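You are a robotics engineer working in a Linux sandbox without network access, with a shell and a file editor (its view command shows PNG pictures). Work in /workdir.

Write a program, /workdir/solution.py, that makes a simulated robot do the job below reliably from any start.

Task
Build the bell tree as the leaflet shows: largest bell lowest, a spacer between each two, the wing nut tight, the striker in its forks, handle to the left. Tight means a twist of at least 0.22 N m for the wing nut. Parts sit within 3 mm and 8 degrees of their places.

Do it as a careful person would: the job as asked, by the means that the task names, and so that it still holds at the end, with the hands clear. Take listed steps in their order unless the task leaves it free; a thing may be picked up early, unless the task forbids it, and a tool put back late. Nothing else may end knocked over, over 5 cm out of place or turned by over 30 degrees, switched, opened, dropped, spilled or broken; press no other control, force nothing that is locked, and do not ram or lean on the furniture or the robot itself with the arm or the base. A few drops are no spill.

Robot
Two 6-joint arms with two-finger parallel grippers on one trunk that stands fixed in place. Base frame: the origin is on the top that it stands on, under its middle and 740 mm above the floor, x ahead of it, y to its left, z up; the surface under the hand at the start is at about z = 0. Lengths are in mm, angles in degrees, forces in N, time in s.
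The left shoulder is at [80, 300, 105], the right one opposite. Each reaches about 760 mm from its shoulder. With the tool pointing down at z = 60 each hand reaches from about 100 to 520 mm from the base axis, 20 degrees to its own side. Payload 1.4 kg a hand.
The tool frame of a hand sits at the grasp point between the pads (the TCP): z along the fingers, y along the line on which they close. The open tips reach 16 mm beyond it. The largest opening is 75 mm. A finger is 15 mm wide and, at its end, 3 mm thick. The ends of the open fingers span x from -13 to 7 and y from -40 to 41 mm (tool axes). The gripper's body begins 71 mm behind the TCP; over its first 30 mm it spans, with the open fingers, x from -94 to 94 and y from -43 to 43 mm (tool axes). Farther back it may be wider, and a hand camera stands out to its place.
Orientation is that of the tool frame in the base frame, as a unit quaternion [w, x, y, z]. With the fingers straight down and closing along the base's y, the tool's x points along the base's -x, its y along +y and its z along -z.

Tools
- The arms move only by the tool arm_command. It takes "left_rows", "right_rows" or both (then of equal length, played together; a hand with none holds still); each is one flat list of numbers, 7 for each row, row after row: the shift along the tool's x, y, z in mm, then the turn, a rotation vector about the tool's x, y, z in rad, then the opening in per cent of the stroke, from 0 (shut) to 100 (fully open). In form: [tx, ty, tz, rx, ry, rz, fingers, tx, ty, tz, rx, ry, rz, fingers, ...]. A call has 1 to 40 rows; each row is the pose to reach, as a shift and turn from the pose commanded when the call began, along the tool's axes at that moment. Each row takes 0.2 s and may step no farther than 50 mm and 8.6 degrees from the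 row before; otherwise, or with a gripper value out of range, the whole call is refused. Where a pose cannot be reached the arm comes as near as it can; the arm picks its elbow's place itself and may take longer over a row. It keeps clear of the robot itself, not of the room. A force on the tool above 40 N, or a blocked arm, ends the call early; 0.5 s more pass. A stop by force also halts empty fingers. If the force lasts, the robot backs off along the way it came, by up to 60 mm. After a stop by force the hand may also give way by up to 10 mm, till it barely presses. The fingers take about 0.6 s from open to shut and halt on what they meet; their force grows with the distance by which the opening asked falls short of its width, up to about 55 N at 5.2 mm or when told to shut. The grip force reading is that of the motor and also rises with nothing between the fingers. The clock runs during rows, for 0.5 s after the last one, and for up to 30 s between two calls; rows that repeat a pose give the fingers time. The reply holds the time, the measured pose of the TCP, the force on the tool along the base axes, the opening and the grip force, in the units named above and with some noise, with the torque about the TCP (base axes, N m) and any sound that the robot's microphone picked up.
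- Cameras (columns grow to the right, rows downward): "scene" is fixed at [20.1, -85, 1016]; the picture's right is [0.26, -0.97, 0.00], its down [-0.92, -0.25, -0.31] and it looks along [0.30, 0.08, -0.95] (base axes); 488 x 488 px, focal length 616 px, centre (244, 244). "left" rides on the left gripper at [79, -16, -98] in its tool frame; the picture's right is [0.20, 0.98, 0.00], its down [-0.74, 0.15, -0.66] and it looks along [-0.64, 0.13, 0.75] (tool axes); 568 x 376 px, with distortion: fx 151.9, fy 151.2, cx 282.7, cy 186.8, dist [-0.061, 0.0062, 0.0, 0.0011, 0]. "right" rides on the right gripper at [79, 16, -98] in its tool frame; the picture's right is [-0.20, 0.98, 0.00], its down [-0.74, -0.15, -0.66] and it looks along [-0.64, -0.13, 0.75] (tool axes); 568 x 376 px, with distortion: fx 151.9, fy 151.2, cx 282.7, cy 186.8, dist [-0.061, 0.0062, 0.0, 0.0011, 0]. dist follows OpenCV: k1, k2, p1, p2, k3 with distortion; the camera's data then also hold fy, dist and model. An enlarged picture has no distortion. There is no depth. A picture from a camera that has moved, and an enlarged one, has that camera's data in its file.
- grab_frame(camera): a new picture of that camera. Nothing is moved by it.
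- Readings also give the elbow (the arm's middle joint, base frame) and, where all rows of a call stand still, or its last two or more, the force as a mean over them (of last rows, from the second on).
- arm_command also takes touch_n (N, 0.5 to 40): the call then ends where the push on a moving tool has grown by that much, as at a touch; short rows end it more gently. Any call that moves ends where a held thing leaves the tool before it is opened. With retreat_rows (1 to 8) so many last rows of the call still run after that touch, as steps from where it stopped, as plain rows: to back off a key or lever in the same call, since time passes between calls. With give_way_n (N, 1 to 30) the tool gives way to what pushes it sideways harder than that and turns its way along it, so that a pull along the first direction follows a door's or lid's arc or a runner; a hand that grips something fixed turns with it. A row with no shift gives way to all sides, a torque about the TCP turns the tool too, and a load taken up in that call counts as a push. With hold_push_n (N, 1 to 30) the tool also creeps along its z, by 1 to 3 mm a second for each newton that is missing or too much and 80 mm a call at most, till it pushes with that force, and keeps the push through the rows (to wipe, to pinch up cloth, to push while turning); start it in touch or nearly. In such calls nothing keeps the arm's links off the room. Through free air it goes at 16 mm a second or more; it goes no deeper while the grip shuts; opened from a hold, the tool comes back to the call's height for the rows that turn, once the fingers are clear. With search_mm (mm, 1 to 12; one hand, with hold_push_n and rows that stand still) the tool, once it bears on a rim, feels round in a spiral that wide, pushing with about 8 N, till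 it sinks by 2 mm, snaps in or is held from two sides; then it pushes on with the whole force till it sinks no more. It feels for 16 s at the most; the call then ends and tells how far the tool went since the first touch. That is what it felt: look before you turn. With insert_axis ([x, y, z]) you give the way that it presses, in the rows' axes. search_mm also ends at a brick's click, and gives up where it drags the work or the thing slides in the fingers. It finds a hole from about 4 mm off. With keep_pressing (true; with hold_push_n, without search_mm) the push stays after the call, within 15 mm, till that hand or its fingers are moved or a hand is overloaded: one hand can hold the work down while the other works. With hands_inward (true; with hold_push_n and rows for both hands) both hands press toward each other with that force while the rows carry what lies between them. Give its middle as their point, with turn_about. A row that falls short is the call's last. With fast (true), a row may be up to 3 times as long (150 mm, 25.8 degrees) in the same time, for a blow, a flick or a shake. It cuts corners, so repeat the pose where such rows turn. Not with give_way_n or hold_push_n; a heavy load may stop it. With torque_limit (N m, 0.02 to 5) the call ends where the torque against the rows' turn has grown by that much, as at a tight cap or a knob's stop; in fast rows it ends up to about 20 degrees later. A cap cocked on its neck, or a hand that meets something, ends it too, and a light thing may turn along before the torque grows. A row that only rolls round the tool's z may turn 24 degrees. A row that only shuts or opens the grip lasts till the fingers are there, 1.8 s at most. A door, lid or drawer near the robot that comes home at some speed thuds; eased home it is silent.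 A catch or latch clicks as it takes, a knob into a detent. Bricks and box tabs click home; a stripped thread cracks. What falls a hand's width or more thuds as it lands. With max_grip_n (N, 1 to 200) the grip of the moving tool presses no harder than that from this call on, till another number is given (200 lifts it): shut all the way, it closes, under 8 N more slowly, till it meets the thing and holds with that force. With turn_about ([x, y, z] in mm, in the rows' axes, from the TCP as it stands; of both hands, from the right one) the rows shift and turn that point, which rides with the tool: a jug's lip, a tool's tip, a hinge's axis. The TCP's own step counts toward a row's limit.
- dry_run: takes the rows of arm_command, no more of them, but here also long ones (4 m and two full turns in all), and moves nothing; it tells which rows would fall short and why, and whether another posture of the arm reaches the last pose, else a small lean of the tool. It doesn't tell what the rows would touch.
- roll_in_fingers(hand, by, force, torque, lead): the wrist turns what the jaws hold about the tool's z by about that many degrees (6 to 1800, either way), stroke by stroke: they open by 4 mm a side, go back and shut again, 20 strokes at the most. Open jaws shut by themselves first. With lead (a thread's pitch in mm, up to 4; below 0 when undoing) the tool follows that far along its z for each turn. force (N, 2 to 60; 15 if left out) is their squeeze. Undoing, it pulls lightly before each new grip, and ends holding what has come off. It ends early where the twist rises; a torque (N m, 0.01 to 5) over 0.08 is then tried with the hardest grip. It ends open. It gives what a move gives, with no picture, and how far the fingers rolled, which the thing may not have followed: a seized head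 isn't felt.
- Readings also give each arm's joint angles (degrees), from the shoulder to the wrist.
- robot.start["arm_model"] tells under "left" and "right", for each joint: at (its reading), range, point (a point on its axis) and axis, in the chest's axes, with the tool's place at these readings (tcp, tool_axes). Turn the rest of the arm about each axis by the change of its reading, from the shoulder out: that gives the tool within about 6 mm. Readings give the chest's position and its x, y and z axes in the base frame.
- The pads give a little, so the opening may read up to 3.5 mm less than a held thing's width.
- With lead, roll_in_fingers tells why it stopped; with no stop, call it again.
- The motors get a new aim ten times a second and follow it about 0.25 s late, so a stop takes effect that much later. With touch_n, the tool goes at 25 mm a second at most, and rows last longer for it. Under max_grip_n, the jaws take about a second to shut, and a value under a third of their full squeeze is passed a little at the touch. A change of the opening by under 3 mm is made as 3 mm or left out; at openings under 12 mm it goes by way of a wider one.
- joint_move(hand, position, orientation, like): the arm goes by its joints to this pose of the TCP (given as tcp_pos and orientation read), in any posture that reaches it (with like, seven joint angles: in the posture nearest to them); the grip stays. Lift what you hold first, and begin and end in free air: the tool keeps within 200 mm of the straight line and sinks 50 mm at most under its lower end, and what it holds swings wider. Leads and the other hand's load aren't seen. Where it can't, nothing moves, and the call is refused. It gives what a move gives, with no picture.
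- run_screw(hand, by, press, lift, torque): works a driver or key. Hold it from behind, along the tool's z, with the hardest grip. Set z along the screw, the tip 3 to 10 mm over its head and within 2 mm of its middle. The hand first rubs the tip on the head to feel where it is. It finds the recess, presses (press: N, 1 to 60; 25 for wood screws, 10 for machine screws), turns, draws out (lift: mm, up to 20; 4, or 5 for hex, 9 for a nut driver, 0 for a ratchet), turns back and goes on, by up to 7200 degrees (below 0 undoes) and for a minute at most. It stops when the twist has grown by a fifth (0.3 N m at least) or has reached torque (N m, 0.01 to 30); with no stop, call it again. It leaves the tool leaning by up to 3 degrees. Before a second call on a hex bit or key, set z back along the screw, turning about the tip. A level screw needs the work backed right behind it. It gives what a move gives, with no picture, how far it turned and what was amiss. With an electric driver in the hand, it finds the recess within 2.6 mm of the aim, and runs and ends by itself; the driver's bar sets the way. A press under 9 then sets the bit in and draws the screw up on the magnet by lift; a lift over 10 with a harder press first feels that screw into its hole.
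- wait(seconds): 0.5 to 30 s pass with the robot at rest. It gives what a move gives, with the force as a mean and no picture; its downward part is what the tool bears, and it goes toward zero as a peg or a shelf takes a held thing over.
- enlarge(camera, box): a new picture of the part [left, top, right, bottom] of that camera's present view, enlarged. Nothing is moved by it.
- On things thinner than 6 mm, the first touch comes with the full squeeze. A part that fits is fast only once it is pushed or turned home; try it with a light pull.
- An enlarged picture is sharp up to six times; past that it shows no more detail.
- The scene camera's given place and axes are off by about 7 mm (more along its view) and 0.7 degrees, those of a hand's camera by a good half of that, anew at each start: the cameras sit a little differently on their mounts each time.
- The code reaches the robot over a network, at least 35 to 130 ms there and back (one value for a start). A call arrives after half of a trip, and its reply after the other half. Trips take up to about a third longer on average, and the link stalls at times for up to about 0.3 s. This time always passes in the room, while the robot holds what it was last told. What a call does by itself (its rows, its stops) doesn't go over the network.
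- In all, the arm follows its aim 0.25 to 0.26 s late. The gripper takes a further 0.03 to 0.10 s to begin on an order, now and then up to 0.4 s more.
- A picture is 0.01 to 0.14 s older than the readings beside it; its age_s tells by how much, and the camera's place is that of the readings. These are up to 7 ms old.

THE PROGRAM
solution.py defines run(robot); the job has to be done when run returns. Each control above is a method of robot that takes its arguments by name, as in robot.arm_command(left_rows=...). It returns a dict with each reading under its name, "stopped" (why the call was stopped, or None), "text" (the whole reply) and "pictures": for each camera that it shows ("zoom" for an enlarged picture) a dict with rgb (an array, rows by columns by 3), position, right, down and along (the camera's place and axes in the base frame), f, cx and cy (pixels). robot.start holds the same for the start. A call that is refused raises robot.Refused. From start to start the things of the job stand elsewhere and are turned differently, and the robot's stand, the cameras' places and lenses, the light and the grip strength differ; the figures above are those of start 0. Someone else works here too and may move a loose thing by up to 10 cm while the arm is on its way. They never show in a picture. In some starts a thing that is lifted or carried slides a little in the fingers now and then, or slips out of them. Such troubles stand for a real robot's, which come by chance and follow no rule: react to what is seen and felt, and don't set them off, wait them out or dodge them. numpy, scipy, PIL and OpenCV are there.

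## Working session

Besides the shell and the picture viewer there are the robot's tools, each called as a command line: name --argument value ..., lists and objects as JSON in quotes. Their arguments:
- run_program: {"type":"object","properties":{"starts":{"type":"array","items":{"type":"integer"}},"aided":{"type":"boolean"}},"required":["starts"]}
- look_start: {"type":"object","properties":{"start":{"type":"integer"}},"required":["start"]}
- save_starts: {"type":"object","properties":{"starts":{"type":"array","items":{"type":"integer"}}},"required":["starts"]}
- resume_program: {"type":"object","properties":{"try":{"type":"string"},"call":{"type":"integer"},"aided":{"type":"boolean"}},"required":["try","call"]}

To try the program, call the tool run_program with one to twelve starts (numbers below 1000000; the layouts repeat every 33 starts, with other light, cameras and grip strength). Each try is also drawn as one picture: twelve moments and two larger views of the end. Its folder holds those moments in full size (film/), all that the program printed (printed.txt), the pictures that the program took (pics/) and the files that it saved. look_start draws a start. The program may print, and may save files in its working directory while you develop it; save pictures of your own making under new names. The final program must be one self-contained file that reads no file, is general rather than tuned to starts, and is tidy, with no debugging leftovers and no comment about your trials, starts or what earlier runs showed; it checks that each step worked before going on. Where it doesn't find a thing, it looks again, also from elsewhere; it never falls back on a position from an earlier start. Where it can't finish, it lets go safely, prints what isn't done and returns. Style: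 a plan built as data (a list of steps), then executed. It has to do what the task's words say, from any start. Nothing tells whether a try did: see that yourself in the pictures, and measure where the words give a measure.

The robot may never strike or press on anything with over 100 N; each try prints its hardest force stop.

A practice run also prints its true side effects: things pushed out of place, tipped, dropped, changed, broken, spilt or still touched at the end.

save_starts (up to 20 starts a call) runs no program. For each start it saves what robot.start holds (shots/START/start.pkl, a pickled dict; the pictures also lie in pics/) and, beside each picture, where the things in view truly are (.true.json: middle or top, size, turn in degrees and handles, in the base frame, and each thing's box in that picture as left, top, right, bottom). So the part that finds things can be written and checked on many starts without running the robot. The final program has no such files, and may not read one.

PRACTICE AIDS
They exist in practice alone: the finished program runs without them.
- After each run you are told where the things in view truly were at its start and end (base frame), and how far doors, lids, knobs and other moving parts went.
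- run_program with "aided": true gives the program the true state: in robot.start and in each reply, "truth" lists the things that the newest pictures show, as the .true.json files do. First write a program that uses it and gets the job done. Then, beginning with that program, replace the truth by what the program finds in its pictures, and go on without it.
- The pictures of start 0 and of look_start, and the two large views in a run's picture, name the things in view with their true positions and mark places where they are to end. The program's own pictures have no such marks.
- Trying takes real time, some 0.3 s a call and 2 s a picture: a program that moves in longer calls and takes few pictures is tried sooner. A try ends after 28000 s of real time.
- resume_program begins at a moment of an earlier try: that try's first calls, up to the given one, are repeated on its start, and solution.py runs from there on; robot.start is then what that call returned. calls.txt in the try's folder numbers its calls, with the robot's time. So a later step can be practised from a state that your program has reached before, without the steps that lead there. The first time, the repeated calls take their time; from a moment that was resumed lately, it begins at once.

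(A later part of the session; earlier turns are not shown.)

```bash
cd /workdir; cat src/i_bench.py
```

```text
# ---------------------------------------------------------------- the bench: what is where, and the way there

KIT = [('bell', width) for width in BELL_WIDTHS] + [('spacer', 0)] * 5 + [('nut', 0), ('striker', 0)]
ROD_TIP = ROD + Z * ROD_TOP
STAND_MARKS = np.vstack([block((-85, 85), (-68, 68), [7]), block([0], [ROD[1]], (60, 120, ROD_TOP))])


def adjust(sightings):
    """Fit the arms' errors to their sightings (arm, readings, pose from the tool) of the stand.

    Gives the errors by arm, the stand's pose and the worst misfit.
    """
    arms, mark = list(dict.fromkeys(arm for arm, _, _ in sightings)), ROD + Z * 120
    homes = {arm: Pose([380, 290 * SIDE[arm.hand], 80], DOWN) for arm in arms}

    def unpack(x):
        return dict(zip(arms, np.split(x[3:], len(arms)))), Pose([*x[:2], 0], rot_z(x[2]))

    def misses(x):
        (errors, stand), out = unpack(x), []
        for arm, q, seen in sightings:
            found = true_pose(arm.hand, q, errors[arm]) @ seen
            out += [(found(mark) - stand(mark)) / 1.2, turn_of(found.R @ stand.R.T) / 0.3]
        for arm, home in homes.items():
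            at_home = true_pose(arm.hand, joints_for(arm.hand, home), errors[arm])
            out += [errors[arm] / ERROR_SIZES, (at_home.p - home.p) / 4]
        return np.concatenate(out)

    arm, q, seen = sightings[-1]
    last = arm.place(q) @ seen
    result = least_squares(misses, np.concatenate([last.p[:2], [last.yaw], *(arm.errors for arm in arms)]))
    return *unpack(result.x), np.abs(result.fun[:6 * len(sightings)]).max()


class Bench:
    def __init__(self, robot):
        self.robot = robot
        self.arms = [Arm(robot, hand) for hand in SIDE]
        self.posts = [p for arm in self.arms for p in (arm.pose.p, arm_base(arm.hand))]
        self.table = np.zeros((0, 3))
        self.leaflet, self.stand, self.parts, self.fitted = None, None, [], []
        self.random = np.random.RandomState(0)

    def other(self, arm):
        return next(other for other in self.arms if other is not arm)

    def solids(self, but=None, rod=True):
        solids = self.stand.solids(rod) if self.stand else [solid(Pose(), (400, 0), (900, 900), (0, ROD_TOP))]
        solids += leaflet_solids(self.leaflet) if self.leaflet else []
        return solids + [body for part in self.parts + self.fitted
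                         if part is not but and part not in self.stand.stack for body in part.solids()]

    def fence(self):
        """The outline of the table that was seen, and of a margin round the robot and the things of the job."""
        margin = (np.array(self.posts)[:, None] + lathe([(120, 0)], 16)).reshape(-1, 3)
        return cv2.convexHull(np.float32(np.vstack([margin, self.table]))[:, :2].copy())[:, 0]

    def space(self, arm, opening=None, but=None, load=(), other=None, rod=True):
        opening = max(arm.opening, arm.asked_opening) if opening is None else opening
        return Space(arm, other or self.other(arm), self.solids(but, rod), self.fence(), opening, load)

    @contextlib.contextmanager
    def supposing(self, part, pose):
        before, part.pose = part.pose, pose
        yield
        part.pose = before

    def travel(self, arm, pose, within=None):
        goal = arm.solve(pose)
        load = carried(arm.held, arm.part.balls()) if arm.part else ()
        space, route = self.space(arm, load=load), None
        for margin in (22, 18, 14, 10) if joint_room(goal) > 0 else ():
            route = route or space.route(goal, margin, self.random)
        if route is None:
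            raise Trouble(f'the {arm.hand} arm finds no clear way')
        if not arm.follow([q for q in route[:-1] for _ in range(2)] + route[-1:], hold=2):
            raise Trouble(f'the {arm.hand} arm was stopped on its way')
        if within:
            arm.settle(pose, within)

    def park(self, arm):
        if pose_gap(arm.pose, parking(arm)) > 40:
            self.travel(arm, parking(arm))

    def look(self, arm, points, margin=1.15):
        view = arm.look(points, margin)
        return hide_robot(view, self.arms, view.depth(points).max())

    def overview(self, arm):
        return hide_robot(arm.picture(), self.arms)

    def clarity(self, arm, sees, pose, points):
        """How well the camera would show some points from a pose of the hand, from 0 to 1."""
        eye = pose(arm.mount.p)
        distance = np.linalg.norm(points - eye, axis=1)
        clear = sees(pose.inverse()(points)) & (eye[2] - points[:, 2] > 0.45 * distance * (points[:, 2] < 40))
        if self.leaflet:
            line = points[:, None] + (eye - points[:, None]) * np.array([0.1, 0.25, 0.45, 0.7])[:, None]
            clear &= gaps_to(np.array(leaflet_solids(self.leaflet)), line).min((1, 2)) > 0
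        for part in self.stand.stack[::2]:
            share = (part.pose.p[2] + 4 - points[:, 2:]) / (eye[2] - points[:, 2:])
            crossing = points + share * (eye - points) - part.pose.p
            clear &= (share[:, 0] < 0) | (np.linalg.norm(crossing, axis=1) > part.width / 2 + 3)
        return clear * np.clip(1.6 - distance / 400, 0, 1)

    def vantage(self, arm, points, weights=None, used=(), across=None):
        """A pose from which the camera shows the points well and that is unlike those used, and its merit.

        across is a direction along which the camera should not look.
        """
        weights = np.ones(len(points)) if weights is None else weights
        weights = weights / weights.sum()
        space, sees, best = self.space(arm, other=parked(self.other(arm))), arm.sight(arm.opening), (None, 0.0)
        for target in points[self.random.choice(len(points), 400, p=weights)]:
            heading = bearing(target - arm_base(arm.hand)) + self.random.normal(0, 45)
            back, aside, height, lean = self.random.uniform([-40, -60, 110, 0], [260, 60, 300, 45])
            pose = Pose([*target[:2], height] - rot_z(heading) @ [back, aside, 0], aim(heading, lean))
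            q = arm.solve(pose)
            if joint_room(q) > 4 and space.leeway(q) > (25 if arm.calibrated else 50):
                novelty = min([size(q - before) for before in used] + [45]) / 45
                merit = self.clarity(arm, sees, pose, points) @ weights * (0.5 + 0.5 * novelty)
                merit *= 1 if across is None else 1 - (unit(pose(arm.mount.p) - points.mean(0)) @ across) ** 2
                best = max(best, (pose, merit), key=lambda choice: choice[1])
        return best

    def view_from(self, arm, points, used, across=None):
        pose, merit = self.vantage(arm, points, used=used, across=across)
        if merit < 0.15:
            raise Trouble(f'the {arm.hand} camera gets no view of the stand')
        self.park(self.other(arm))
        self.travel(arm, pose)
        used.append(arm.q)

    def raise_hands(self):
        for arm in self.arms:
            if arm.pose.p[2] < 220:
                path = arm.line(arm.pose, arm.pose.shifted(30 * Z)) or [arm.q]
                arm.follow(path + [path[-1] - [0, 28, 0, 0, 0, 0]])
            if not arm.follow([arm.solve(parking(arm))], hold=2):
                raise Trouble(f'the {arm.hand} arm does not come up')
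            arm.grip(STROKE)

    def find_leaflet(self, views):
        """Set the leaflet's pose from pictures of the hands and a new one of the scene."""
        shape = self.robot.start['pictures']['scene']['rgb'].shape
        scene = self.robot.enlarge(camera='scene', box=[0, 0, *shape[1::-1]])['pictures']['zoom']
        self.leaflet = guess_leaflet([hide_robot(View(scene), self.arms), *views]) or self.leaflet
        self.posts += list(self.leaflet(block((-210, 210), [-20], [0]))) if self.leaflet else []

    def fit_stand(self, arm, guesses, doubt):
        """The stand as an arm's camera shows it near one of some poses, or None."""
        view = self.look(arm, np.vstack([pose(STAND_MARKS) for pose in guesses]), 1.1 + doubt / 100)
        if arm.part:
            hide_part(view, arm.load(), 4)
        best = fit_far(view, self.stand or Stand(Pose()), guesses, doubt)
        return best if min(best.support, best.evenness) > 0.66 and best.count > 60 and best.pose.tilt < 12 else None

    def sight_stand(self, arm):
        """The stand's pose as an arm sees it, where it was or anywhere in view; None if it is not seen."""
        fit = None
        for doubt in (10, 30) if arm.calibrated else (20, 60):
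            fit = fit or self.stand and self.fit_stand(arm, [self.stand.pose], doubt)
        guess = None if fit else guess_stand(self.overview(arm))
        if guess:
            fit = self.fit_stand(arm, [guess @ Pose(R=rot_z(yaw)) for yaw in (-4, 4, 176, 184)], 20)
        if not fit:
            return None
        self.stand = self.stand or Stand(Pose())
        self.posts += list(fit.pose(STAND_MARKS[:4]))
        return self.stand.note(fit.pose)

    def find_stand(self):
        self.find_leaflet([self.overview(arm) for arm in self.arms])
        for inward, arm in itertools.product((30, 0, 55, -12), self.arms):
            pose = parking(arm).turned(rot_z(-inward * SIDE[arm.hand]), arm_base(arm.hand))
            if self.space(arm).room_at(pose) > 30:
                self.travel(arm, pose)
                if self.leaflet is None:
                    self.find_leaflet([self.overview(arm)])
                found = self.sight_stand(arm)
                if found:
                    return
                self.park(arm)
        raise Trouble('the stand is not found')

    def learn(self, sightings):
        """Take on the arms' errors and the stand's pose from those of some sightings that agree, and give these.

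        One sighting that fits badly is left out; a gross misfit means that the stand was moved before the last.
        """
        misfit = adjust(sightings)[2]
        if misfit > 15:
            sightings = sightings[-1:]
        elif misfit > 4:
            sightings = min(itertools.combinations(sightings, len(sightings) - 1), key=lambda fewer: adjust(fewer)[2])
        errors, self.stand.pose, _ = adjust(sightings)
        for arm in errors:
            arm.errors = errors[arm]
        return list(sightings)

    def calibrate(self, arm):
        """Learn where an arm's camera and fingers truly are, from its fingertips and five views of the stand."""
        sightings, used, tips = [], [], False
        while len(sightings) < 5 and len(used) < 11:
            self.view_from(arm, self.stand.pose(STAND_MARKS), used)
            tips = tips or arm.find_fingertips()
            seen = tips and self.sight_stand(arm)
            if seen:
                sightings = self.learn(sightings + [(arm, arm.q, arm.pose.inverse() @ seen)])
        arm.calibrated = len(sightings) >= 4
        return sightings * arm.calibrated

    def calibrate_arms(self):
        sightings, places = [], []
        for arm in sorted(self.arms, key=lambda arm: -size(arm_base(arm.hand) - self.stand.pose.p)):
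            with contextlib.suppress(Trouble):
                sightings += self.calibrate(arm)
                places += [self.stand.pose] * arm.calibrated
        if not places:
            raise Trouble('neither camera shows the stand well enough')
        if len(places) == 2 and pose_gap(*places) < 22 and adjust(sightings)[2] < 6:
            self.learn(sightings)

    def workers(self):
        return [arm for arm in self.arms if arm.calibrated]

    def inspect(self, arm, guesses, doubt):
        """Which of some guessed parts an arm's camera shows, up to doubt mm from its place, or None."""
        first = guesses[0]
        around = block(*[(-doubt, doubt)] * 2, [0])
        view = self.look(arm, (np.vstack([part.pose(part.points[::9]) for part in guesses])[:, None] + around).reshape(-1, 3))
        distance = size(first.pose(first.middle) - view.pose.p)
        for part in self.parts + self.fitted:
            if size(part.pose.p - first.pose.p) > 25 and size(part.pose(part.middle) - view.pose.p) < distance:
                view.hide(part.pose(part.points))
        return recognise(view, guesses, doubt)

    def sight_held(self, arm):
        """Set a held part's pose in the hand by a picture; tells whether the picture shows it."""
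        view = self.look(arm, arm.load().world(), 1.3)
        view.pose = arm.mount
        fit = refit(view, arm.part.at(arm.held), (2.5, 0.5, 2.5, 1.5, 5, 1.5), arm.grasp.point)
        if fit.support > 0.6:
            arm.held = fit.pose
        return fit.support > 0.6

    def sight_near(self, arm, points):
        """The stand's pose as an arm sees it from near by, with a close look at some points of it; or None."""
        pose = self.stand.pose
        views = [self.look(arm, pose(STAND_MARKS), 1.2), self.look(arm, pose(points), 1.4)]
        for view in views if arm.part else []:
            hide_part(view, arm.load(), 3)
        fit = fit_near(views, self.stand)
        return self.stand.note(fit.pose) if fit.support >= 0.62 and fit.count >= 50 else None

    def sight_fitted(self, arm, part, places, slack, support=0.55):
        """The pose at which an arm sees a part that should be near one of some places in the stand's frame; or None."""
        points = np.vstack([place(part.points) for place in places])
        stand = self.sight_near(arm, points) or self.sight_stand(arm)
        if stand is None:
            return None
        view = self.look(arm, stand(points), 1.3)
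        view.pose = stand.inverse() @ view.pose
        if part.kind == 'striker' and view.pose.p[1] > FORK_Y:
            for piece in self.stand.shape():
                if piece.layer > 1:
                    view.hide(piece.points)
        plain = copy.copy(part)
        plain.shape = [Piece(piece.points, 'any' if part.kind == 'bell' else piece.edge) for piece in part.shape if piece.layer == 0]
        fit, place = max(((refit(view, plain.at(place), slack, part.middle), place) for place in places),
                         key=lambda pair: pair[0].support)
        near = size(fit.pose(part.middle) - place(part.middle)) < 1.5 * max(slack[:3]) + 0.5
        return stand @ fit.pose if fit.support > support and fit.count > 20 and near else None

    def missing(self):
        kit = list(KIT)
        for part in self.parts + self.fitted:
            if (part.kind, part.width) in kit:
                kit.remove((part.kind, part.width))
        return kit

    def scan(self, arm):
        """Add to the known parts the missing ones that an arm's camera shows."""
        view = self.overview(arm)
        self.table = np.vstack([self.table, table_points(view)])
        for piece in self.stand.shape():
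            view.hide(self.stand.pose(piece.points), 3)
        if self.leaflet:
            view.hide(self.leaflet(LEAFLET_CORNERS), 1)
        for kind in ('bell', 'striker', 'spacer', 'nut'):
            for part in self.parts + self.fitted:
                view.hide(part.pose(part.points), 3)
            for guesses in guess_parts(view, kind)[:8 if kind != 'nut' else 4] if kind in dict(self.missing()) else []:
                part = self.inspect(arm, guesses, 12) if kind in dict(self.missing()) else None
                if part and all(size(part.pose(part.middle) - known.pose(known.middle)) > 17 for known in self.parts):
                    self.parts = [known for known in self.parts if kind == 'spacer' or str(known) != str(part)] + [part]
                    self.posts += [part.pose(end) for end in (part.points.min(0), part.points.max(0))]
        return view

    def survey(self, near=None, enough=None):
        """Look about from one place after another till no part is missing, beginning near a point."""
        enough = enough or (lambda: not self.missing())
        cells = block(np.arange(80, 800, 40), np.arange(-620, 540, 40), [0])
        cells = cells[np.min([np.linalg.norm(cells - arm_base(hand), axis=1) for hand in SIDE], 0) < 760]
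        if self.leaflet:
            local = self.leaflet.inverse()(cells)
            cells = cells[local[:, 1] < np.where(np.abs(local[:, 0]) < 220, 0, 130)]
        distance = np.linalg.norm(cells - (self.stand.pose.p if near is None else near), axis=1)
        weights = np.exp(-(distance / (380 if near is None else 120)) ** 2) + 0.01
        views, used = [], {arm: [] for arm in self.arms}
        while not enough() and len(views) < 14:
            arm, (pose, merit) = max(((arm, self.vantage(arm, cells, weights, used[arm])) for arm in self.workers()),
                                     key=lambda choice: choice[1][1])
            if pose is None:
                break
            self.park(self.other(arm))
            self.travel(arm, pose)
            used[arm].append(arm.q)
            views.append(self.scan(arm))
            weights = weights * (1 - 0.92 * self.clarity(arm, arm.sight(arm.opening), arm.pose, cells))
        return views

    def find_parts(self):
        self.find_leaflet(self.survey())


def parking(arm):
    return Pose(arm_base(arm.hand) + [210, 0, 165], aim(0, 30))


def parked(arm):
    """The arm as it will stand when it is out of the way."""
    ghost = copy.copy(arm)
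    ghost.q = arm.solve(parking(arm))
    return ghost


def fit_far(view, stand, guesses, doubt):
    """Fit the stand by its plate first, and once more by all but its plate, whose shadow may mislead."""
    def fit(pieces, pose, reaches):
        return fit_outline([view], pieces, pose, [doubt] * 3 + [min(doubt / 6, 5)] * 3, anchor=20 * Z, reaches=reaches)

    shape, fits = stand.shape(), []
    for guess in guesses:
        pose = slide_outline(view, shape[:1], guess, doubt * view.f / max(view.depth(guess.p), 100))
        pose = fit([piece for piece in shape if piece.layer < 3], pose, (12, 8, 6, 4, 3)).pose
        fits.append(fit(shape, pose, (6, 4, 3, 2, 2)))
        fits.append(fit(shape, fit(shape[1:], fits[-1].pose, (8, 5, 3)).pose, (3, 2, 2)))
    return max(fits, key=lambda fit: fit.evenness * fit.count)


def fit_near(views, stand):
    pose, shape = stand.pose, stand.shape()
    slack, anchor = (6, 6, 6, 0.7, 0.7, 2), ROD + 90 * Z
    start = slide_outline(views[0], shape, pose, 12 * views[0].f / size(pose(anchor) - views[0].pose.p))
    rough = fit_outline(views[:1], shape, Pose(start(anchor) - pose.R @ anchor, pose.R), slack, pose, anchor, (9, 6, 4, 3))
    return fit_outline(views, shape, rough.pose, slack, pose, anchor, (8, 5, 3, 2, 2))


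def hide_part(view, part, margin=2):
    for piece in part.shape:
        view.hide(part.pose(piece.points), margin)


def coarse_copy(view, part):
    span = size(np.ptp(view.project(part.world()), axis=0))
    return view.shrunk(max(span / (110 if part.kind in ('nut', 'spacer') else 250), 1))


def refit(view, part, slack, anchor):
    """Fit a part that is known to be near its pose."""
    rough = fit_outline([coarse_copy(view, part)], part.shape, part.pose, slack, anchor=anchor, reaches=(12, 8, 5, 3, 2.5))
    return fit_outline([view], part.shape, rough.pose, slack, part.pose, anchor, reaches=(5, 3, 2, 2))


def fit_resting(view, coarse, part, doubt):
    """Fit a part that rests on the table up to doubt mm from its place, first in a coarser copy of the view."""
    middle, eye = part.pose(part.middle), view.pose.p
    outer = [piece for piece in part.shape if piece.layer == 0]
    start, reaches = part.pose, (4, 3, 2)
    if doubt:
        slid = slide_outline(coarse, outer, part.pose, doubt * coarse.f / view.depth(middle))(part.middle)
        start = part.pose.shifted(eye + (slid - eye) * (middle - eye)[2] / min((slid - eye)[2], -1.0) - middle)
        reaches = (14, 9, 6, 4, 2.5)
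    rough = fit_outline([coarse], part.shape, start, resting_slack(part), anchor=part.middle, reaches=reaches)
    return fit_outline([view], part.shape, rough.pose, resting_slack(part), start, part.middle, reaches=(5, 3, 2, 2))


def resting_slack(part):
    tilt = 0.7 if part.upright else 3.0
    return 8, 8, 4, tilt, tilt, 0.01 if part.upright and part.kind in ('bell', 'spacer') else 15.0


def recognise(view, guesses, doubt):
    """The guessed part whose outline a picture shows best, at its fitted pose; None if it shows none."""
    first, known = guesses[0], len(guesses) == 1
    coarse = coarse_copy(view, first)
    if first.kind == 'nut':
        guesses, doubt = guess_nut(view, first.pose(first.middle), doubt + 6), 0
    elif known:
        guesses = [first.at(first.pose.shifted(height * Z)) for height in (0, 6, -6)]
    best, best_merit = None, 0.0
    for part in guesses:
        fit = fit_resting(view, coarse, part, doubt)
        whole = view.within(view.project(fit.pose(part.points))).mean()
        pieces = [fit.shares.get(piece, 0) for piece in part.shape if piece.layer == 0][:1 if part.kind == 'bell' else 3]
        lifted = abs(fit.pose(part.middle)[2] - part.pose(part.middle)[2])
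        if known and part.kind == 'striker':
            whole, pieces, lifted = min(whole / 0.4, 1), sorted(pieces)[1:], lifted / 2
        merit = (fit.support + np.mean(pieces)) / 2 * min(fit.count / 25, 1) * whole - lifted / 80
        if merit > best_merit:
            best, best_merit = part.at(fit.pose), merit
        if merit > 0.9:
            break
    if best_merit < 0.66:
        return None
    return best.at(best.pose @ Pose(R=rot_z(180))) if best.kind == 'nut' and best.pose.R[:, 0] @ first.pose.R[:, 0] < 0 else best
```

```bash
cd /workdir; cat src/j_ways.py
```

```text
# ---------------------------------------------------------------- ways to take a part and to bring it somewhere

HOVER = 45.0
WIDE = 62.0
NUT_START = 174.0
STRIKER_PLACE = np.array([-7.5, FORK_Y, FORK_FLOOR + 3])
PAD = np.array([(x, 0, z) for z in np.arange(-8, 16.1, 0.5) for x in np.linspace(5, -6.1 - 0.89 * (16 - z), 24)])


def pinch(point, depth, heading, lean):
    """The tool's pose with a point between the middles of the pads, and their lowest corner depth mm under it."""
    R = aim(heading, lean)
    pad = PAD @ R.T
    chord = pad[np.abs(pad[:, 2] - pad[:, 2].min() - depth) < 0.5]
    return Pose(point - (chord.min(0) + chord.max(0)) / 2, R)


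def heading_of(tool):
    return bearing(tool.R[:, 1]) - 90


class Grasp:
    """A way for an arm to take a part: by a point of it where it has some width, at a turn from its own direction.

    A hand that is banked to one side, or that has the nut by the tips of its wings, holds only well enough to move it.
    """

    def __init__(self, arm, point, depth, width, turned, lean, bank):
        self.arm, self.point, self.depth, self.width = arm, point, depth, width
        self.turned, self.lean, self.bank = turned, lean, bank
        self.opening = width + (12 if bank else 19)
        self.firm = width < 40 and not bank

    def pose(self, part, height=0.0):
        """The tool's pose at the part, or at a height on the way to it; a banked hand comes along its fingers."""
        point = part.pose(self.point)
        heading = self.turned + (part.pose.yaw if part.upright else bearing(part.pose.R[:, 2]))
        tool = pinch(point, self.depth, heading, self.lean).turned(turn(self.bank * rot_z(heading) @ X), point)
        return tool.shifted(0.4 * self.width * abs(sin(self.bank)) * Z - height * tool.R[:, 2] if self.bank else height * Z)

    def held(self, part):
        return self.pose(part).inverse() @ part.pose


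def all_grasps(arm, part, banks):
    turns, leans = (0, 180), (-34, -24, -12, 0, 15, 25, 30, 35, 40, 45, 50, 55)
    if part.kind == 'striker':
        holds, leans = [(x * X, 5.5, 15 if x < -45 else 5) for x in (-76, -58, 0, 15, 62)], (-25, -10, 5, 20, 35)
    elif not part.upright:
        above = part.pose(16.5 * Z)[2] - part.world()[:, 2].min()
        holds, leans = [(16.5 * Z, above - 1, 42) if part.kind == 'nut' else (5 * Z, 5, 19)], (-40, -32, -15, 15, 34, 42)
    elif part.kind == 'nut':
        holds = [(5.5 * Z, 3.5, 2 * HUB_RADIUS)]
    else:
        holds, turns = [((part.neck + 4.5) * Z, 3, 2 * SPACER_RADIUS)], range(0, 360, 10)
    return [Grasp(arm, *hold, *angles) for hold in holds for angles in itertools.product(turns, leans, banks)]


def on_rod(stand, part, held, heading, height):
    """The tool's pose, at a heading, with the part that it holds round the rod and its seat at a height."""
    tool = Pose(ROD + Z * (height - part.seat)) @ held.inverse()
    return stand @ tool.turned(rot_z(heading - stand.yaw - heading_of(tool)), ROD)


def in_forks(stand, held, roll, above=0.0):
    return stand @ Pose(STRIKER_PLACE + above * Z, rot_x(roll)) @ held.inverse()


def ease(space, poses, least=5.0):
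    """How well an arm can take some poses, by the room and by the joints' freedom; None where it cannot."""
    room, spare = 14.0, 18.0
    for pose in poses:
        room = min(room, space.room_at(pose, 2.5 if space.arm.part else 5))
        if room < least:
            return None
        spare = min(spare, joint_room(space.arm.solve(pose)))
    return room + 0.5 * spare


def best_of(choices):
    """The best of some (merit, choice), leaving out those without a merit; (None, None) if none is left."""
    return max((pair for pair in choices if pair[0] is not None), key=lambda pair: pair[0], default=(None, None))


def longest_run(values, good):
    runs = [list(run) for passes, run in itertools.groupby(values, good) if passes]
    return max(runs, key=len, default=[])


class Planner:
    """Chooses grasps and places by the room that the arms have. Nothing moves here."""

    def __init__(self, bench):
        self.bench = bench
        self.failures = []

    def space(self, arm, opening, **options):
        """An arm's room. A hand that already holds a part may use up the allowance for its sitting askew."""
        space = self.bench.space(arm, opening, other=parked(self.bench.other(arm)), **options)
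        space.hand[:, 3] -= 3 * bool(arm.part)
        return space

    def headings(self, arm, step):
        outward = bearing(self.bench.stand.pose(ROD) - arm_base(arm.hand))
        return outward + step * np.arange(-(100 // step), 100 // step + 1)

    def grasps(self, part, banks=(0,)):
        """The grasps for which there is room, with their merits, the best first."""
        found, others = [], np.array(self.bench.solids(but=part))
        for arm in self.bench.workers():
            spaces = {}
            for grasp in all_grasps(arm, part, banks):
                if grasp.opening not in spaces:
                    spaces[grasp.opening] = self.space(arm, grasp.opening, but=part)
                pose = grasp.pose(part)
                merit = ease(spaces[grasp.opening], [pose, grasp.pose(part, HOVER), grasp.pose(part, HOVER / 2)])
                if merit is not None:
                    sight = np.linspace(grasp.pose(part, HOVER)(arm.mount.p), part.pose(grasp.point), 9)
                    merit += min(gaps_to(others, sight).min(), 8) + min(spaces[grasp.opening].berth(pose) - 20, 0)
                    merit -= max(size(pose.p - arm_base(arm.hand)) - 450, 0) / 50
                    merit -= sum(8 * np.exp(-(pose_gap(pose, failed) / 30) ** 2) for failed in self.failures)
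                    found.append((merit, grasp))
        return sorted(found, key=lambda pair: -pair[0])

    def accepted(self, grasp, part):
        """Whether the arm will go to a grasp; it is asked where the hand comes near the robot's body."""
        pose, arm = grasp.pose(part), grasp.arm
        inward = 5 * unit((arm_base(arm.hand) - pose.p) * [1, 1, 0])
        return self.space(arm, grasp.opening).berth(pose) > 30 or not any(
            arm.refuses(grasp.pose(part, height).shifted(inward)) for height in (-4, HOVER / 2, HOVER))

    def rod_way(self, arm, part, held, opening):
        """The merit and (heading, drop) of the best way to let a held part down the rod."""
        stand = self.bench.stand
        tight, roomy = self.space(arm, opening - 19, but=part), self.space(arm, opening, but=part, rod=False)

        def poses(heading, drop):
            heights = stand.level() + drop, ROD_TOP + part.seat + 22, (stand.level() + ROD_TOP) / 2
            return [on_rod(stand.pose, part, held, heading, height) for height in heights]

        headings = self.headings(arm, 10)
        for drop in (3, 6, 10, 15, 20, 26, 32, 39, 46):
            merit, heading = best_of((ease(roomy, poses(heading, drop)), heading) for heading in headings
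                                     if tight.room_at(poses(heading, drop)[0], 1) > 4.5)
            if merit is not None:
                return merit - 0.3 * drop, (heading, drop)
        return None, None

    def nut_way(self, arm, part, held, opening):
        """The merit and (first heading, last heading) of the best way to start a held nut on the thread."""
        space, stand = self.space(arm, opening, but=part, rod=False), self.bench.stand.pose
        arc = longest_run(self.headings(arm, 10), lambda heading: ease(
            space, [on_rod(stand, part, held, heading, height) for height in (NUT_START - 8, ROD_TOP + 22)]))
        return (min(len(arc), 11) * 2.0, (arc[-1], max(arc[0], arc[-1] - 120))) if len(arc) > 5 else (None, None)

    def fork_way(self, arm, part, held, opening):
        """The merit and the roll of the best way to lay the held striker in its forks, if it can be with an edge up."""
        space, stand = self.space(arm, opening - 9, but=part), self.bench.stand.pose
        ways = [(ease(space, [in_forks(stand, held, roll, above) for above in (0, 20, HOVER)]), roll)
                for roll in range(-50, 51, 10)]
        return best_of((merit and merit - 15 * (abs(roll) != 30), roll) for merit, roll in ways)

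    def way(self, arm, part, held, opening):
        return {'nut': self.nut_way, 'striker': self.fork_way}.get(part.kind, self.rod_way)(arm, part, held, opening)

    def direct(self, part, known):
        """The merit and the best grasp with which a part can go straight to its place; known keeps the ways."""
        choices = []
        for merit, grasp in self.grasps(part) if part.upright else []:
            key = grasp.arm, grasp.lean, grasp.point[0], grasp.turned * (part.kind == 'striker')
            if key not in known:
                known[key] = self.way(grasp.arm, part, grasp.held(part), grasp.opening)[0]
            choices += [(merit + known[key], grasp)] if known[key] else []
        choices.sort(key=lambda choice: -choice[0])
        return next((choice for choice in choices if self.accepted(choice[1], part)), (None, None))

    def free_spots(self, part):
        """Free spots of the table, those first that are handy to the arm that is nearest to the stand."""
        bench = self.bench
        spots = block(np.arange(120, 620, 30), np.arange(-480, 481, 30), [10])
        room = gaps_to(np.array(bench.solids(but=part) + ROBOT_SOLIDS), spots).min(1) - max(part.width, 40) / 2
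        foot = min((arm_base(arm.hand) for arm in bench.workers()), key=lambda foot: size(foot - bench.stand.pose(ROD)))
        merit = (np.minimum(room, 50) - np.abs(np.linalg.norm((spots - foot)[:, :2], axis=1) - 330) / 3
                 - np.linalg.norm(spots - part.pose.p, axis=1) / 10)
        usable = (room > 18) & (inside_by(bench.fence(), spots[:, :2]) > 135)
        return spots[usable][np.argsort(-merit[usable])]

    def table_ways(self, arm, part, held, opening):
        """The tool's poses at which a held part can be set down upright, with the part as it will then rest."""
        space = self.space(arm, opening, but=part, load=carried(held, part.balls()))
        leans = sorted(range(-42, 56, 2), key=lambda lean: Pose(R=aim(0, lean) @ held.R).tilt)
        leans = [lean for lean in leans if Pose(R=aim(0, lean) @ held.R).tilt < (1.5 if part.upright else 36)] or leans[:1]
        for spot in self.free_spots(part)[:60:2]:
            for aside in (0, 45, -45, 90, -90):
                for lean in leans[::3]:
                    R = aim(bearing(spot - arm_base(arm.hand)) + aside, lean) @ held.R
                    tool = part.resting(spot, R).pose @ held.inverse()
                    tool = tool.shifted(max(1.5 - tool(PAD)[:, 2].min(), 0) * Z)
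                    if ease(space, [tool, tool.shifted(HOVER * Z)], 8) and space.berth(tool) > 20:
                        yield tool, part.resting(spot, swing(R[:, 2], Z) @ R)
                        break

    def table_way(self, arm, part, held, opening, known):
        """Where to set a held part down so that it can then go straight to its place: (tool's pose, part) or None."""
        for tool, lying in itertools.islice(self.table_ways(arm, part, held, opening), 25):
            with self.bench.supposing(part, lying.pose):
                if self.direct(part, known)[1]:
                    return tool, lying
        return None

    def detour(self, part, known, banks=(0,)):
        """A grasp with which a part can be set down where it can be taken better, or None."""
        tried = set()
        for _, grasp in self.grasps(part, banks):
            key = grasp.arm, grasp.lean, grasp.bank, grasp.point[0], grasp.turned * (part.kind == 'striker' or not part.upright)
            if key not in tried and len(tried) < 12 and self.accepted(grasp, part):
                tried.add(key)
                if self.table_way(grasp.arm, part, grasp.held(part), grasp.opening, known):
                    return grasp
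        return None

    def sweep_way(self, part):
        """An arm, its pose with its lower finger beside a far part's neck, and a shift that sweeps the part nearer.

        The hand lies nearly level and is rolled, which lifts its camera off the table.
        """
        if part.kind not in ('bell', 'spacer'):
            return None
        ways, neck, others = [], part.pose(part.neck * Z), np.array(self.bench.solids(but=part))
        for arm in self.bench.workers():
            space, outward = self.space(arm, WIDE, but=part), bearing(neck - arm_base(arm.hand))
            for aside, lean, roll in itertools.product((-28, -20, -12, -5, 5, 12, 20, 28), range(60, 81, 5), (35, 50, 65)):
                R = aim(outward + aside, lean) @ rot_z(roll * np.sign(aside))
                lower, along = -np.sign(R[2, 1]), rot_z(outward + aside) @ X
                push = rot_z(90 * np.sign(aside)) @ along
                tool = Pose(neck + 9 * along - (BOSS_RADIUS + 6) * push + Z - R @ [5, lower * WIDE / 2, 16], R)
                shift = 65 * rot_z(25 * np.sign(aside)) @ push
                path = part.pose(10 * Z) + np.linspace(0, 1, 5)[:, None] * shift
                if gaps_to(others, path).min() > max(part.width, 20) / 2 + 4:
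                    merit = ease(space, [tool, tool.shifted(25 * Z), tool.shifted(shift)], 8)
                    ways.append((merit and merit + abs(aside) / 4 - lean / 5, (arm, tool, shift)))
        return best_of(ways)[1]

    def turning_way(self, part):
        """The arm, its lean and its range of headings that give the longest strokes at the nut."""
        ways, nut = [], self.bench.stand.pose(ROD + Z * (THREAD_FOOT + 8))
        for arm, lean in itertools.product(self.bench.workers(), (25, 30, 35, 40, 45, 50)):
            space = self.space(arm, WIDE, but=part, rod=False)
            arc = longest_run(self.headings(arm, 4), lambda heading: ease(
                space, [pinch(nut + Z * rise, 5, heading, lean) for rise in (0, 8)], 8))
            if arc:
                ways.append((min(arc[-1] - arc[0], 116) - abs(lean - 30) / 4, (arm, lean, arc[0], arc[-1])))
        return best_of(ways)[1]
```

```bash
cd /workdir; cat src/k_job.py src/z_run.py
```

```text
# ---------------------------------------------------------------- handling the parts

FEELS = [(0, 0), (-1.2, 0), (1.5, 0), (-0.5, 1.6), (-0.5, -1.6), (-3, 0), (3, 0)]
ROD_END = block((-15, 15), (-15, 15), (-45, 25)) + ROD_TIP
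FORKS = block((-95, 80), (FORK_Y - 12, FORK_Y + 12), (PLATE[2], FORK_TOP))
GENTLE, FIRM = 12, 200  # N
TIGHT = 0.3  # N m beyond the twist of the running nut
NUT_HOLDS = {22.5: 15.0, 90.0: 41.0, 157.5: 15.0}  # the widths across flats of the hub and across the wings
NUT_SLACK, STRIKER_SLACK = (0.5, 0.5, 3, 2, 2, 15), (5, 1, 0.7, 15, 0.5, 1)
STRIKER_PLACES = [Pose(STRIKER_PLACE + along * X, rot_x(roll)) for along in (0, 4, -4, 8, -8) for roll in (30, 0)]


def nut_places(height):
    return [Pose(ROD + Z * height, rot_z(yaw)) for yaw in range(0, 180, 20)]


def seat_at(stand, arm):
    """Where the seat of the part that an arm holds is, in the stand's axes from the foot of the rod."""
    return stand.inverse()(arm.load().pose(arm.part.seat * Z)) - ROD


def next_hold(yaw, high):
    """The highest heading at which the hand can take the nut, and its turn from the wings' direction."""
    return max((high + 4 - (high + 4 - yaw - turned) % 180, turned) for turned in NUT_HOLDS)


class Job:
    def __init__(self, robot):
        self.bench = Bench(robot)
        self.planner = Planner(self.bench)
        self.last_seen = None
        self.unchecked = self.doubtful = None
        self.nut = self.striker = self.laid_by = None
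        self.running_twists = [0.1]

    def holder(self):
        return next((arm for arm in self.bench.arms if arm.part), None)

    def loose(self, kind, width):
        return [part for part in self.bench.parts if (part.kind, part.width) == (kind, width)]

    def move(self, arm, goal, **options):
        if not arm.go(goal, **options):
            raise Trouble(f'the {arm.hand} hand was stopped')
        if arm.part and not arm.holds():
            raise Trouble(f'the {arm.part} slipped')

    def release(self, arm, opening):
        part = arm.load()
        arm.part = None
        arm.grip(opening)
        arm.friction.doubt(0.5)
        return part

    def fetch(self, kind, width):
        """Get a part into a hand so that it can go to its place; gives the arm and the way."""
        for _ in range(12):
            arm = self.holder()
            if arm is None:
                self.pick(kind, width)
                continue
            way = self.planner.way(arm, arm.part, arm.held, arm.grasp.opening)[1] if arm.grasp.firm else None
            if way is not None:
                return arm, way
            self.put_down(arm)
        raise Trouble(f'no hand gets a good hold of the {kind}')

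    def pick(self, kind, width):
        """Take a part of some kind, or do what has to be done before that."""
        def all_found():
            return (kind, width) not in self.bench.missing()

        if not all_found():
            self.bench.survey(self.last_seen, all_found)
        self.unchecked, self.doubtful = None if all_found() else self.doubtful, None
        parts, known = self.loose(kind, width), {}
        if self.unchecked or not parts:
            raise Trouble(f'the {kind} is not found')
        ways = [(part, *self.planner.direct(part, known)) for part in parts]
        choice = best_of((merit, (part, grasp)) for part, merit, grasp in ways)[1]
        if choice:
            return self.take(*choice)
        for banks in ((0,), (-14, 14), (-23, 23)):
            for part in parts:
                grasp = self.planner.detour(part, known, banks)
                if grasp:
                    return self.take(part, grasp)
            for part in parts if banks == (0,) else []:
                way = self.planner.sweep_way(part)
                if way:
                    return self.sweep(part, *way)
        raise Trouble(f'no hand can get at the {parts[0]}')

    def confirm(self, arm, part):
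        """Look at a loose part from near by; tells whether it is about where it was thought to be."""
        seen = self.bench.inspect(arm, [part], 16)
        if seen is None:
            self.bench.parts.remove(part)
            self.last_seen = part.pose.p
            return False
        before, part.pose = part.pose, seen.pose
        return size(seen.pose(part.middle) - before(part.middle)) < 14 and size(turn_of(seen.pose.R @ before.R.T)) < 12

    def take(self, part, grasp):
        bench, arm = self.bench, grasp.arm
        bench.park(bench.other(arm))
        self.planner.failures.append(grasp.pose(part))
        if not self.planner.accepted(grasp, part):
            return
        arm.asked_opening = grasp.opening
        bench.travel(arm, grasp.pose(part, HOVER), within=3)
        if not self.confirm(arm, part):
            return
        for height in (HOVER / 2, 6):
            self.move(arm, grasp.pose(part, height), within=2.5)
            fit = refit(bench.look(arm, part.world(), 1.4), part, resting_slack(part), grasp.point)
            if fit.support < 0.5:
                raise Trouble(f'the {part} is no longer where it was')
            part.pose = fit.pose
        self.move(arm, grasp.pose(part), within=1.0, free=False)
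        arm.grasp, before = grasp, arm.pose
        if pose_gap(before, grasp.pose(part)) > 5:
            raise Trouble(f'the {arm.hand} hand does not get to the {part}')
        if pose_gap(before, grasp.pose(part)) > 2:
            arm.relax()
        arm.grip(0, max_grip_n=FIRM if grasp.firm else GENTLE)
        if not arm.holds():
            raise Trouble(f'the fingers missed the {part}')
        held = before.inverse() @ part.pose
        arm.part, arm.held = part, held.shifted(-held(grasp.point)[1] * Y)
        bench.parts.remove(part)
        arm.friction.doubt(0.5)
        self.move(arm, grasp.pose(part, HOVER))
        bench.sight_held(arm)
        self.planner.failures.pop()

    def bear_down(self, arm, pose):
        """Lower the hand to a pose, and a little below, till it bears on something."""
        for depth in (6, 12, 18, 24):
            self.move(arm, pose.shifted(-depth * Z), pace=8, free=False)
            if arm.pose(TIP)[2] - pose(TIP)[2] + depth > 4:
                break

    def put_down(self, arm):
        bench, part = self.bench, arm.part
        way = self.planner.table_way(arm, part, arm.held, arm.grasp.opening, {})
        way = way or next(self.planner.table_ways(arm, part, arm.held, arm.grasp.opening), None)
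        if way is None:
            raise Trouble(f'there is no place to set the {part} down')
        tool, lying = way
        bench.travel(arm, tool.shifted(HOVER * Z))
        self.move(arm, tool.shifted(12 * Z), within=2)
        self.bear_down(arm, tool)
        arm.relax()
        part = self.release(arm, arm.grasp.opening)
        part.pose = part.resting(part.pose(part.middle), lying.pose.R).pose
        bench.parts.append(part)
        self.move(arm, tool.shifted(HOVER * Z))
        self.confirm(arm, part)

    def sweep(self, part, arm, tool, shift):
        """Draw a round part that lies too far off for a grasp nearer, with the inside of a finger."""
        bench, before = self.bench, part.pose.p
        bench.park(bench.other(arm))
        arm.asked_opening = WIDE
        bench.travel(arm, tool.shifted(25 * Z), within=3)
        if self.confirm(arm, part) and joint_room(arm.solve(tool.shifted(part.pose.p - before))) > 1.5:
            tool = tool.shifted(part.pose.p - before)
            self.move(arm, tool.shifted(2 * Z), within=2, free=False)
            self.move(arm, tool.shifted(shift - 3 * Z), pace=6, free=False)
            part.pose = part.pose.shifted(0.85 * shift)
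            self.move(arm, tool.shifted(0.85 * shift + 25 * Z))
            self.confirm(arm, part)

    def find_again(self, arm):
        """Look for the stand from farther off."""
        used = []
        for _ in range(4):
            self.bench.view_from(arm, self.bench.stand.pose(STAND_MARKS), used)
            if self.bench.sight_stand(arm):
                return
        raise Trouble('the stand is not found')

    def approach(self, arm, hover, points):
        """Bring the hand to a pose that depends on the stand's, and give the stand's pose as seen from there."""
        bench = self.bench
        bench.park(bench.other(arm))
        bench.travel(arm, hover(bench.stand.pose), within=3)
        if arm.part:
            bench.sight_held(arm)
        seen = bench.sight_near(arm, points)
        if seen is None:
            self.find_again(arm)
            raise Trouble('the stand was not where it had been')
        return seen

    def feel_tip(self, arm, stand, heading, aside):
        """Line the held part up by sight with a point beside the rod's axis, and press it lightly down.

        Gives the stand's pose as last seen, and the height that the part has come to.
        """
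        aside = rot_z(heading) @ [*aside, 0]
        for _ in range(4):
            self.move(arm, on_rod(stand.shifted(aside), arm.part, arm.held, heading, ROD_TOP + 4), within=0.8)
            stand = self.bench.sight_near(arm, ROD_END) or stand
            if size(seat_at(stand.shifted(aside), arm)[:2]) < 0.9 + size(aside) / 4:
                break
        self.move(arm, on_rod(stand.shifted(aside), arm.part, arm.held, heading, ROD_TOP - 10), pace=4, free=False)
        return stand, seat_at(stand, arm)[2]

    def enter(self, arm, heading):
        """Set the held part on the rod's tip; gives the stand's pose as seen from there."""
        part, sunk = arm.part, ROD_TOP - 5.5
        stand = self.approach(arm, lambda stand: on_rod(stand, part, arm.held, heading, ROD_TOP + part.seat + 22), ROD_END)
        if part.kind == 'nut':
            stand, tip = self.feel_tip(arm, stand, heading, (0, 5))
            sunk = tip - 2.2
        for aside in FEELS:
            stand, height = self.feel_tip(arm, stand, heading, aside)
            if height < sunk:
                return stand
        raise Trouble(f'the {part} does not go on the rod')

    def wobble(self, arm, stand, heading):
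        """Rock the held part once round the rod under a light push, so that an edge that has caught comes free."""
        height, forward = seat_at(stand, arm)[2] - 6, rot_z(heading) @ X
        centred, poses = on_rod(stand, arm.part, arm.held, heading, height), []
        for angle in range(0, 400, 30):
            out = 3 * rot_z(heading + angle) @ X
            poses.append(centred.turned(turn(np.cross(Z, out + forward)), stand(ROD + Z * height)).shifted(out - forward))
        arm.follow([q for q in map(arm.solve, poses) if joint_room(q) > 0], free=False)

    def lead_down(self, arm, stand, heading, end):
        """Lead the held part down the rod by stretches, to a height."""
        catches = 0
        while catches < 4:
            height = max(seat_at(stand, arm)[2] - 24, end)
            self.move(arm, on_rod(stand, arm.part, arm.held, heading, height), pace=12, free=False)
            if seat_at(stand, arm)[2] > height + 7:
                catches += 1
                self.wobble(arm, stand, heading)
            elif height == end:
                return
        if seat_at(stand, arm)[2] > min(end + 20, THREAD_FOOT - 6):
            raise Trouble(f'the {arm.part} sticks on the rod')
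        arm.relax()

    def back_off(self, arm):
        self.move(arm, arm.pose @ Pose(-HOVER * Z))

    def stack(self, kind, width):
        stand = self.bench.stand
        if self.unchecked is None:
            arm, (heading, drop) = self.fetch(kind, width)
            self.lead_down(arm, self.enter(arm, heading), heading, stand.level() + drop)
            self.unchecked = arm, self.release(arm, arm.grasp.opening - 3)
            self.back_off(arm)
        place = stand.place_for(self.unchecked[1])
        stand.stack.append(self.unchecked[1])
        try:
            self.check([place], (0.5, 0.5, 2, 1, 1, 0.01))
        except Exception:
            stand.stack.pop()
            raise

    def sight_at_stand(self, arm, part, places, slack, across=None):
        """Set a part's pose by a look, if it is at one of some places in the stand's frame; tells whether it is.

        A long part is looked at across its direction.
        """
        bench, used = self.bench, []
        for attempt in range(3):
            if attempt or across is not None:
                bench.view_from(arm, bench.stand.pose(places[0](part.points[::7])), used, across)
            pose = bench.sight_fitted(arm, part, places, slack)
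            if pose:
                part.pose = pose
                return True
        return False

    def check(self, places, slack, across=None):
        """Make sure that the part that was last let go at the stand is in place.

        If it is not seen there, it is sought on the table, and if it is not there either, at the stand once more.
        """
        arm, part = self.unchecked
        if not self.sight_at_stand(arm, part, places, slack, across):
            self.unchecked, self.doubtful, self.last_seen = None, self.unchecked, self.bench.stand.pose.p
            raise Trouble(f'the {part} is not in its place')
        self.unchecked = None
        self.bench.fitted.append(part)
        return part

    def start_nut(self):
        if self.unchecked is None:
            arm, (first, last) = self.fetch('nut', 0)
            stand = self.enter(arm, first)
            poses = [on_rod(stand, arm.part, arm.held, heading, NUT_START - 4) for heading in np.arange(first, last - 1, -5)]
            arm.follow([arm.solve(pose) for pose in poses], free=False)
            arm.relax()
            self.unchecked = arm, self.release(arm, WIDE)
            self.back_off(arm)
        self.nut = self.check(nut_places(NUT_START), NUT_SLACK)

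    def swing(self, arm, centre, lean, end, step, **options):
        """Turn the hand about the rod till it has some heading."""
        start = end + wrap(heading_of(arm.pose) - end)
        headings = np.linspace(start, end, int(abs(end - start) // step) + 2)[1:]
        path = [arm.solve(pinch(centre, 5, heading, lean)) for heading in headings]
        if min(map(joint_room, path)) < 0:
            raise Trouble('the hand cannot turn that far')
        return arm.follow(path, **options)

    def follow_nut(self, arm, trust=0):
        """Set the nut's pose right by a look. The turn that it should have is kept if the look is within trust of it."""
        bench, nut = self.bench, self.nut
        expected = bench.stand.pose.inverse() @ nut.pose
        near = [Pose(ROD + Z * expected.p[2], rot_z(expected.yaw + turned)) for turned in (0, 10, -10)]
        for places in (near, nut_places(expected.p[2]), nut_places(NUT_START) + nut_places(THREAD_FOOT + 1)):
            pose = bench.sight_fitted(arm, nut, places, NUT_SLACK, 0.6)
            if pose:
                yaw = nut.pose.yaw if abs(wrap(pose.yaw - nut.pose.yaw, 180)) < trust else pose.yaw
                nut.pose = Pose(pose.p, rot_z(yaw))
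                return
        raise Trouble('the nut is not seen on the rod')

    def tighten_nut(self):
        bench, nut, way = self.bench, self.nut, self.planner.turning_way(self.nut)
        if way is None:
            raise Trouble('no hand has room to turn the nut')
        arm, lean, low, high = way
        arm.asked_opening = WIDE
        self.approach(arm, lambda stand: pinch(stand(ROD_TIP), 5, high - 10, lean) @ Pose(-HOVER * Z), ROD_END)
        self.follow_nut(arm)
        self.move(arm, pinch(nut.pose(8 * Z), 5, high - 10, lean))
        for stroke in range(60):
            self.swing(arm, nut.pose(8 * Z), lean, next_hold(nut.pose.yaw, high)[0], 7)
            self.follow_nut(arm, 18 * bool(stroke))
            (start, turned), centre = next_hold(nut.pose.yaw, high), nut.pose(8 * Z)
            self.swing(arm, centre, lean, start, 7)
            arm.settle(pinch(centre, 5, start, lean), 1.8, 2)
            if abs(arm.grip(0, max_grip_n=FIRM) - NUT_HOLDS[turned]) > 2.5:
                raise Trouble('the fingers missed the nut')
            tight = self.turn_nut(arm, centre, lean, low) and abs(arm.opening - NUT_HOLDS[turned]) < 2.5
            heading = heading_of(arm.pose)
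            nut.pose = Pose(nut.pose.p + Z * PITCH * wrap(heading - start) / 360, rot_z(heading - turned))
            arm.relax()
            arm.grip(WIDE)
            if tight:
                self.back_off(arm)
                return
        raise Trouble('the nut does not come tight')

    def turn_nut(self, arm, centre, lean, low):
        """Turn the gripped nut on, down to some heading at most; tells whether it has come tight.

        It is turned in one go till the twist rises, and from there by small steps for as long as the twist lasts.
        """
        for _ in range(4):
            if self.swing(arm, centre, lean, low, 3, free=False, torque_limit=0.2):
                self.running_twists.append(arm.twist())
                break
            twists = [0.0]
            for heading in np.arange(low + wrap(heading_of(arm.pose) - low) - 3, low - 2, -3):
                arm.follow([arm.solve(pinch(centre, 5, heading, lean))], hold=2, free=False)
                twists.append(arm.twist() - np.median(self.running_twists))
                if min(twists[-2:]) > TIGHT - 0.04 and twists[-1] > TIGHT or twists[-1] > 1.5 * TIGHT:
                    return True
                if len(twists) > 4 and np.mean(twists[-4:]) < 0.06:
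                    break
            else:
                break
        return False

    def reach_forks(self, arm, roll, along=0.0):
        """Bring the hand to where it holds the striker in its forks, or a little along them; gives the stand's pose."""
        def at(stand, above):
            return in_forks(stand @ Pose(along * X), arm.held, roll, above)

        stand = self.approach(arm, lambda stand: at(stand, HOVER), FORKS)
        self.move(arm, at(stand, 16), within=1.5)
        if arm.part:
            self.bench.sight_held(arm)
        stand = self.bench.sight_near(arm, FORKS) or stand
        self.move(arm, at(stand, 8), within=1.0)
        self.move(arm, at(stand, 1), free=False)
        if arm.settle(at(stand, 1), 1.2, 2) > 1.5:
            arm.relax()
        return stand

    def lay_striker(self):
        if self.unchecked is None:
            arm, roll = self.laid_by = self.fetch('striker', 0)
            stand = self.reach_forks(arm, roll)
            self.unchecked = arm, self.release(arm, arm.grasp.opening - 9)
            self.move(arm, arm.pose.shifted(stand.R @ rot_x(roll) @ Z * HOVER), pace=10)
        self.striker = self.check(STRIKER_PLACES, STRIKER_SLACK, self.bench.stand.pose.R[:, 0])

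    def striker_miss(self, arm):
        """How far along its forks the striker is from its place."""
        stand = self.bench.stand
        if not self.sight_at_stand(arm, self.striker, STRIKER_PLACES, STRIKER_SLACK, stand.pose.R[:, 0]):
            raise Trouble('the striker is not seen in its forks')
        return stand.seen.inverse()(self.striker.pose.p)[0] - STRIKER_PLACE[0]

    def centre_striker(self):
        """Slide the striker along its forks till it lies as the leaflet shows."""
        arm, roll = self.laid_by
        for tolerance in (1.5, 1.7, 2.0, 2.3):
            miss = np.clip((self.striker_miss(arm) + self.striker_miss(arm)) / 2, -7, 7)
            if abs(miss) < tolerance:
                return
            arm.asked_opening = arm.grasp.opening - 9
            stand = self.reach_forks(arm, roll, miss / 2)
            arm.grip(0, max_grip_n=FIRM)
            if arm.holds():
                self.move(arm, arm.pose.shifted(Z / 2 - miss * stand.R[:, 0]), within=0.6, free=False)
            arm.grip(arm.grasp.opening - 9)
            self.move(arm, arm.pose.shifted(stand.R @ rot_x(roll) @ Z * HOVER), pace=10)
        raise Trouble('the striker lies too far to one side')

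    def clear_hands(self):
        for arm in self.bench.arms:
            self.bench.park(arm)

    def let_go(self):
        """Set down what a hand still holds."""
        if self.holder():
            self.put_down(self.holder())

    def recover(self):
        """After a step has failed: note a lost part, and lead the hands into the clear."""
        for arm in self.bench.arms:
            arm.rest()
            if self.bench.stand is None:
                continue
            at_rod = size((arm.pose(TIP) - self.bench.stand.pose(ROD))[:2]) < 30
            if arm.part and not arm.holds():
                part = self.release(arm, arm.grasp.opening)
                self.last_seen = part.pose.p * [1, 1, 0]
                self.unchecked = (arm, part) if size((part.pose.p - self.bench.stand.pose.p)[:2]) < 90 else None
            if arm.part:
                rise = (ROD_TOP + 22 if at_rod else HOVER) - arm.load().world()[:, 2].min()
                arm.go(arm.pose.shifted(max(rise, 0) * Z), pace=15, free=False)
                continue
            arm.grip(max(arm.asked_opening, min(arm.opening + 15, STROKE)))
            if at_rod and arm.pose.p[2] < ROD_TOP + 45:
                arm.go(arm.pose @ Pose(-HOVER * Z))
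            elif arm.pose.p[2] < 60:
                arm.go(arm.pose.shifted(HOVER * Z))
# ---------------------------------------------------------------- the plan

Step = collections.namedtuple('Step', 'words action arguments', defaults=[()])
ATTEMPTS = 6


def make_plan(job):
    bench = job.bench
    plan = [Step('raise the hands', bench.raise_hands),
            Step('find the stand', bench.find_stand),
            Step('learn where the hands truly are', bench.calibrate_arms),
            Step('find the parts', bench.find_parts)]
    for width in BELL_WIDTHS:
        plan.append(Step(f'put the {width} mm bell on the rod', job.stack, ('bell', width)))
        if width != BELL_WIDTHS[-1]:
            plan.append(Step(f'put a spacer on the {width} mm bell', job.stack, ('spacer', 0)))
    return plan + [Step('start the wing nut on the thread', job.start_nut),
                   Step('turn the wing nut tight', job.tighten_nut),
                   Step('lay the striker in its forks', job.lay_striker),
                   Step('slide the striker to the middle', job.centre_striker),
                   Step('take the hands away', job.clear_hands)]


def carry_out(job, step, troubles):
    """Try a step till it has worked; gives None, or what stood in its way the last time."""
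    for _ in range(ATTEMPTS):
        try:
            step.action(*step.arguments)
            return None
        except troubles as trouble:
            reason = str(trouble)
        with contextlib.suppress(*troubles):
            job.recover()
    return reason


def run(robot):
    job, troubles = Job(robot), (Trouble, robot.Refused)
    plan = make_plan(job)
    for number, step in enumerate(plan):
        reason = carry_out(job, step, troubles)
        if reason:
            for action in (job.let_go, job.clear_hands):
                carry_out(job, Step('', action), troubles)
            print(f'Stopped: {reason}. Not done: ' + '; '.join(left.words for left in plan[number:]) + '.')
            return
    print('The bell tree is built.')
```

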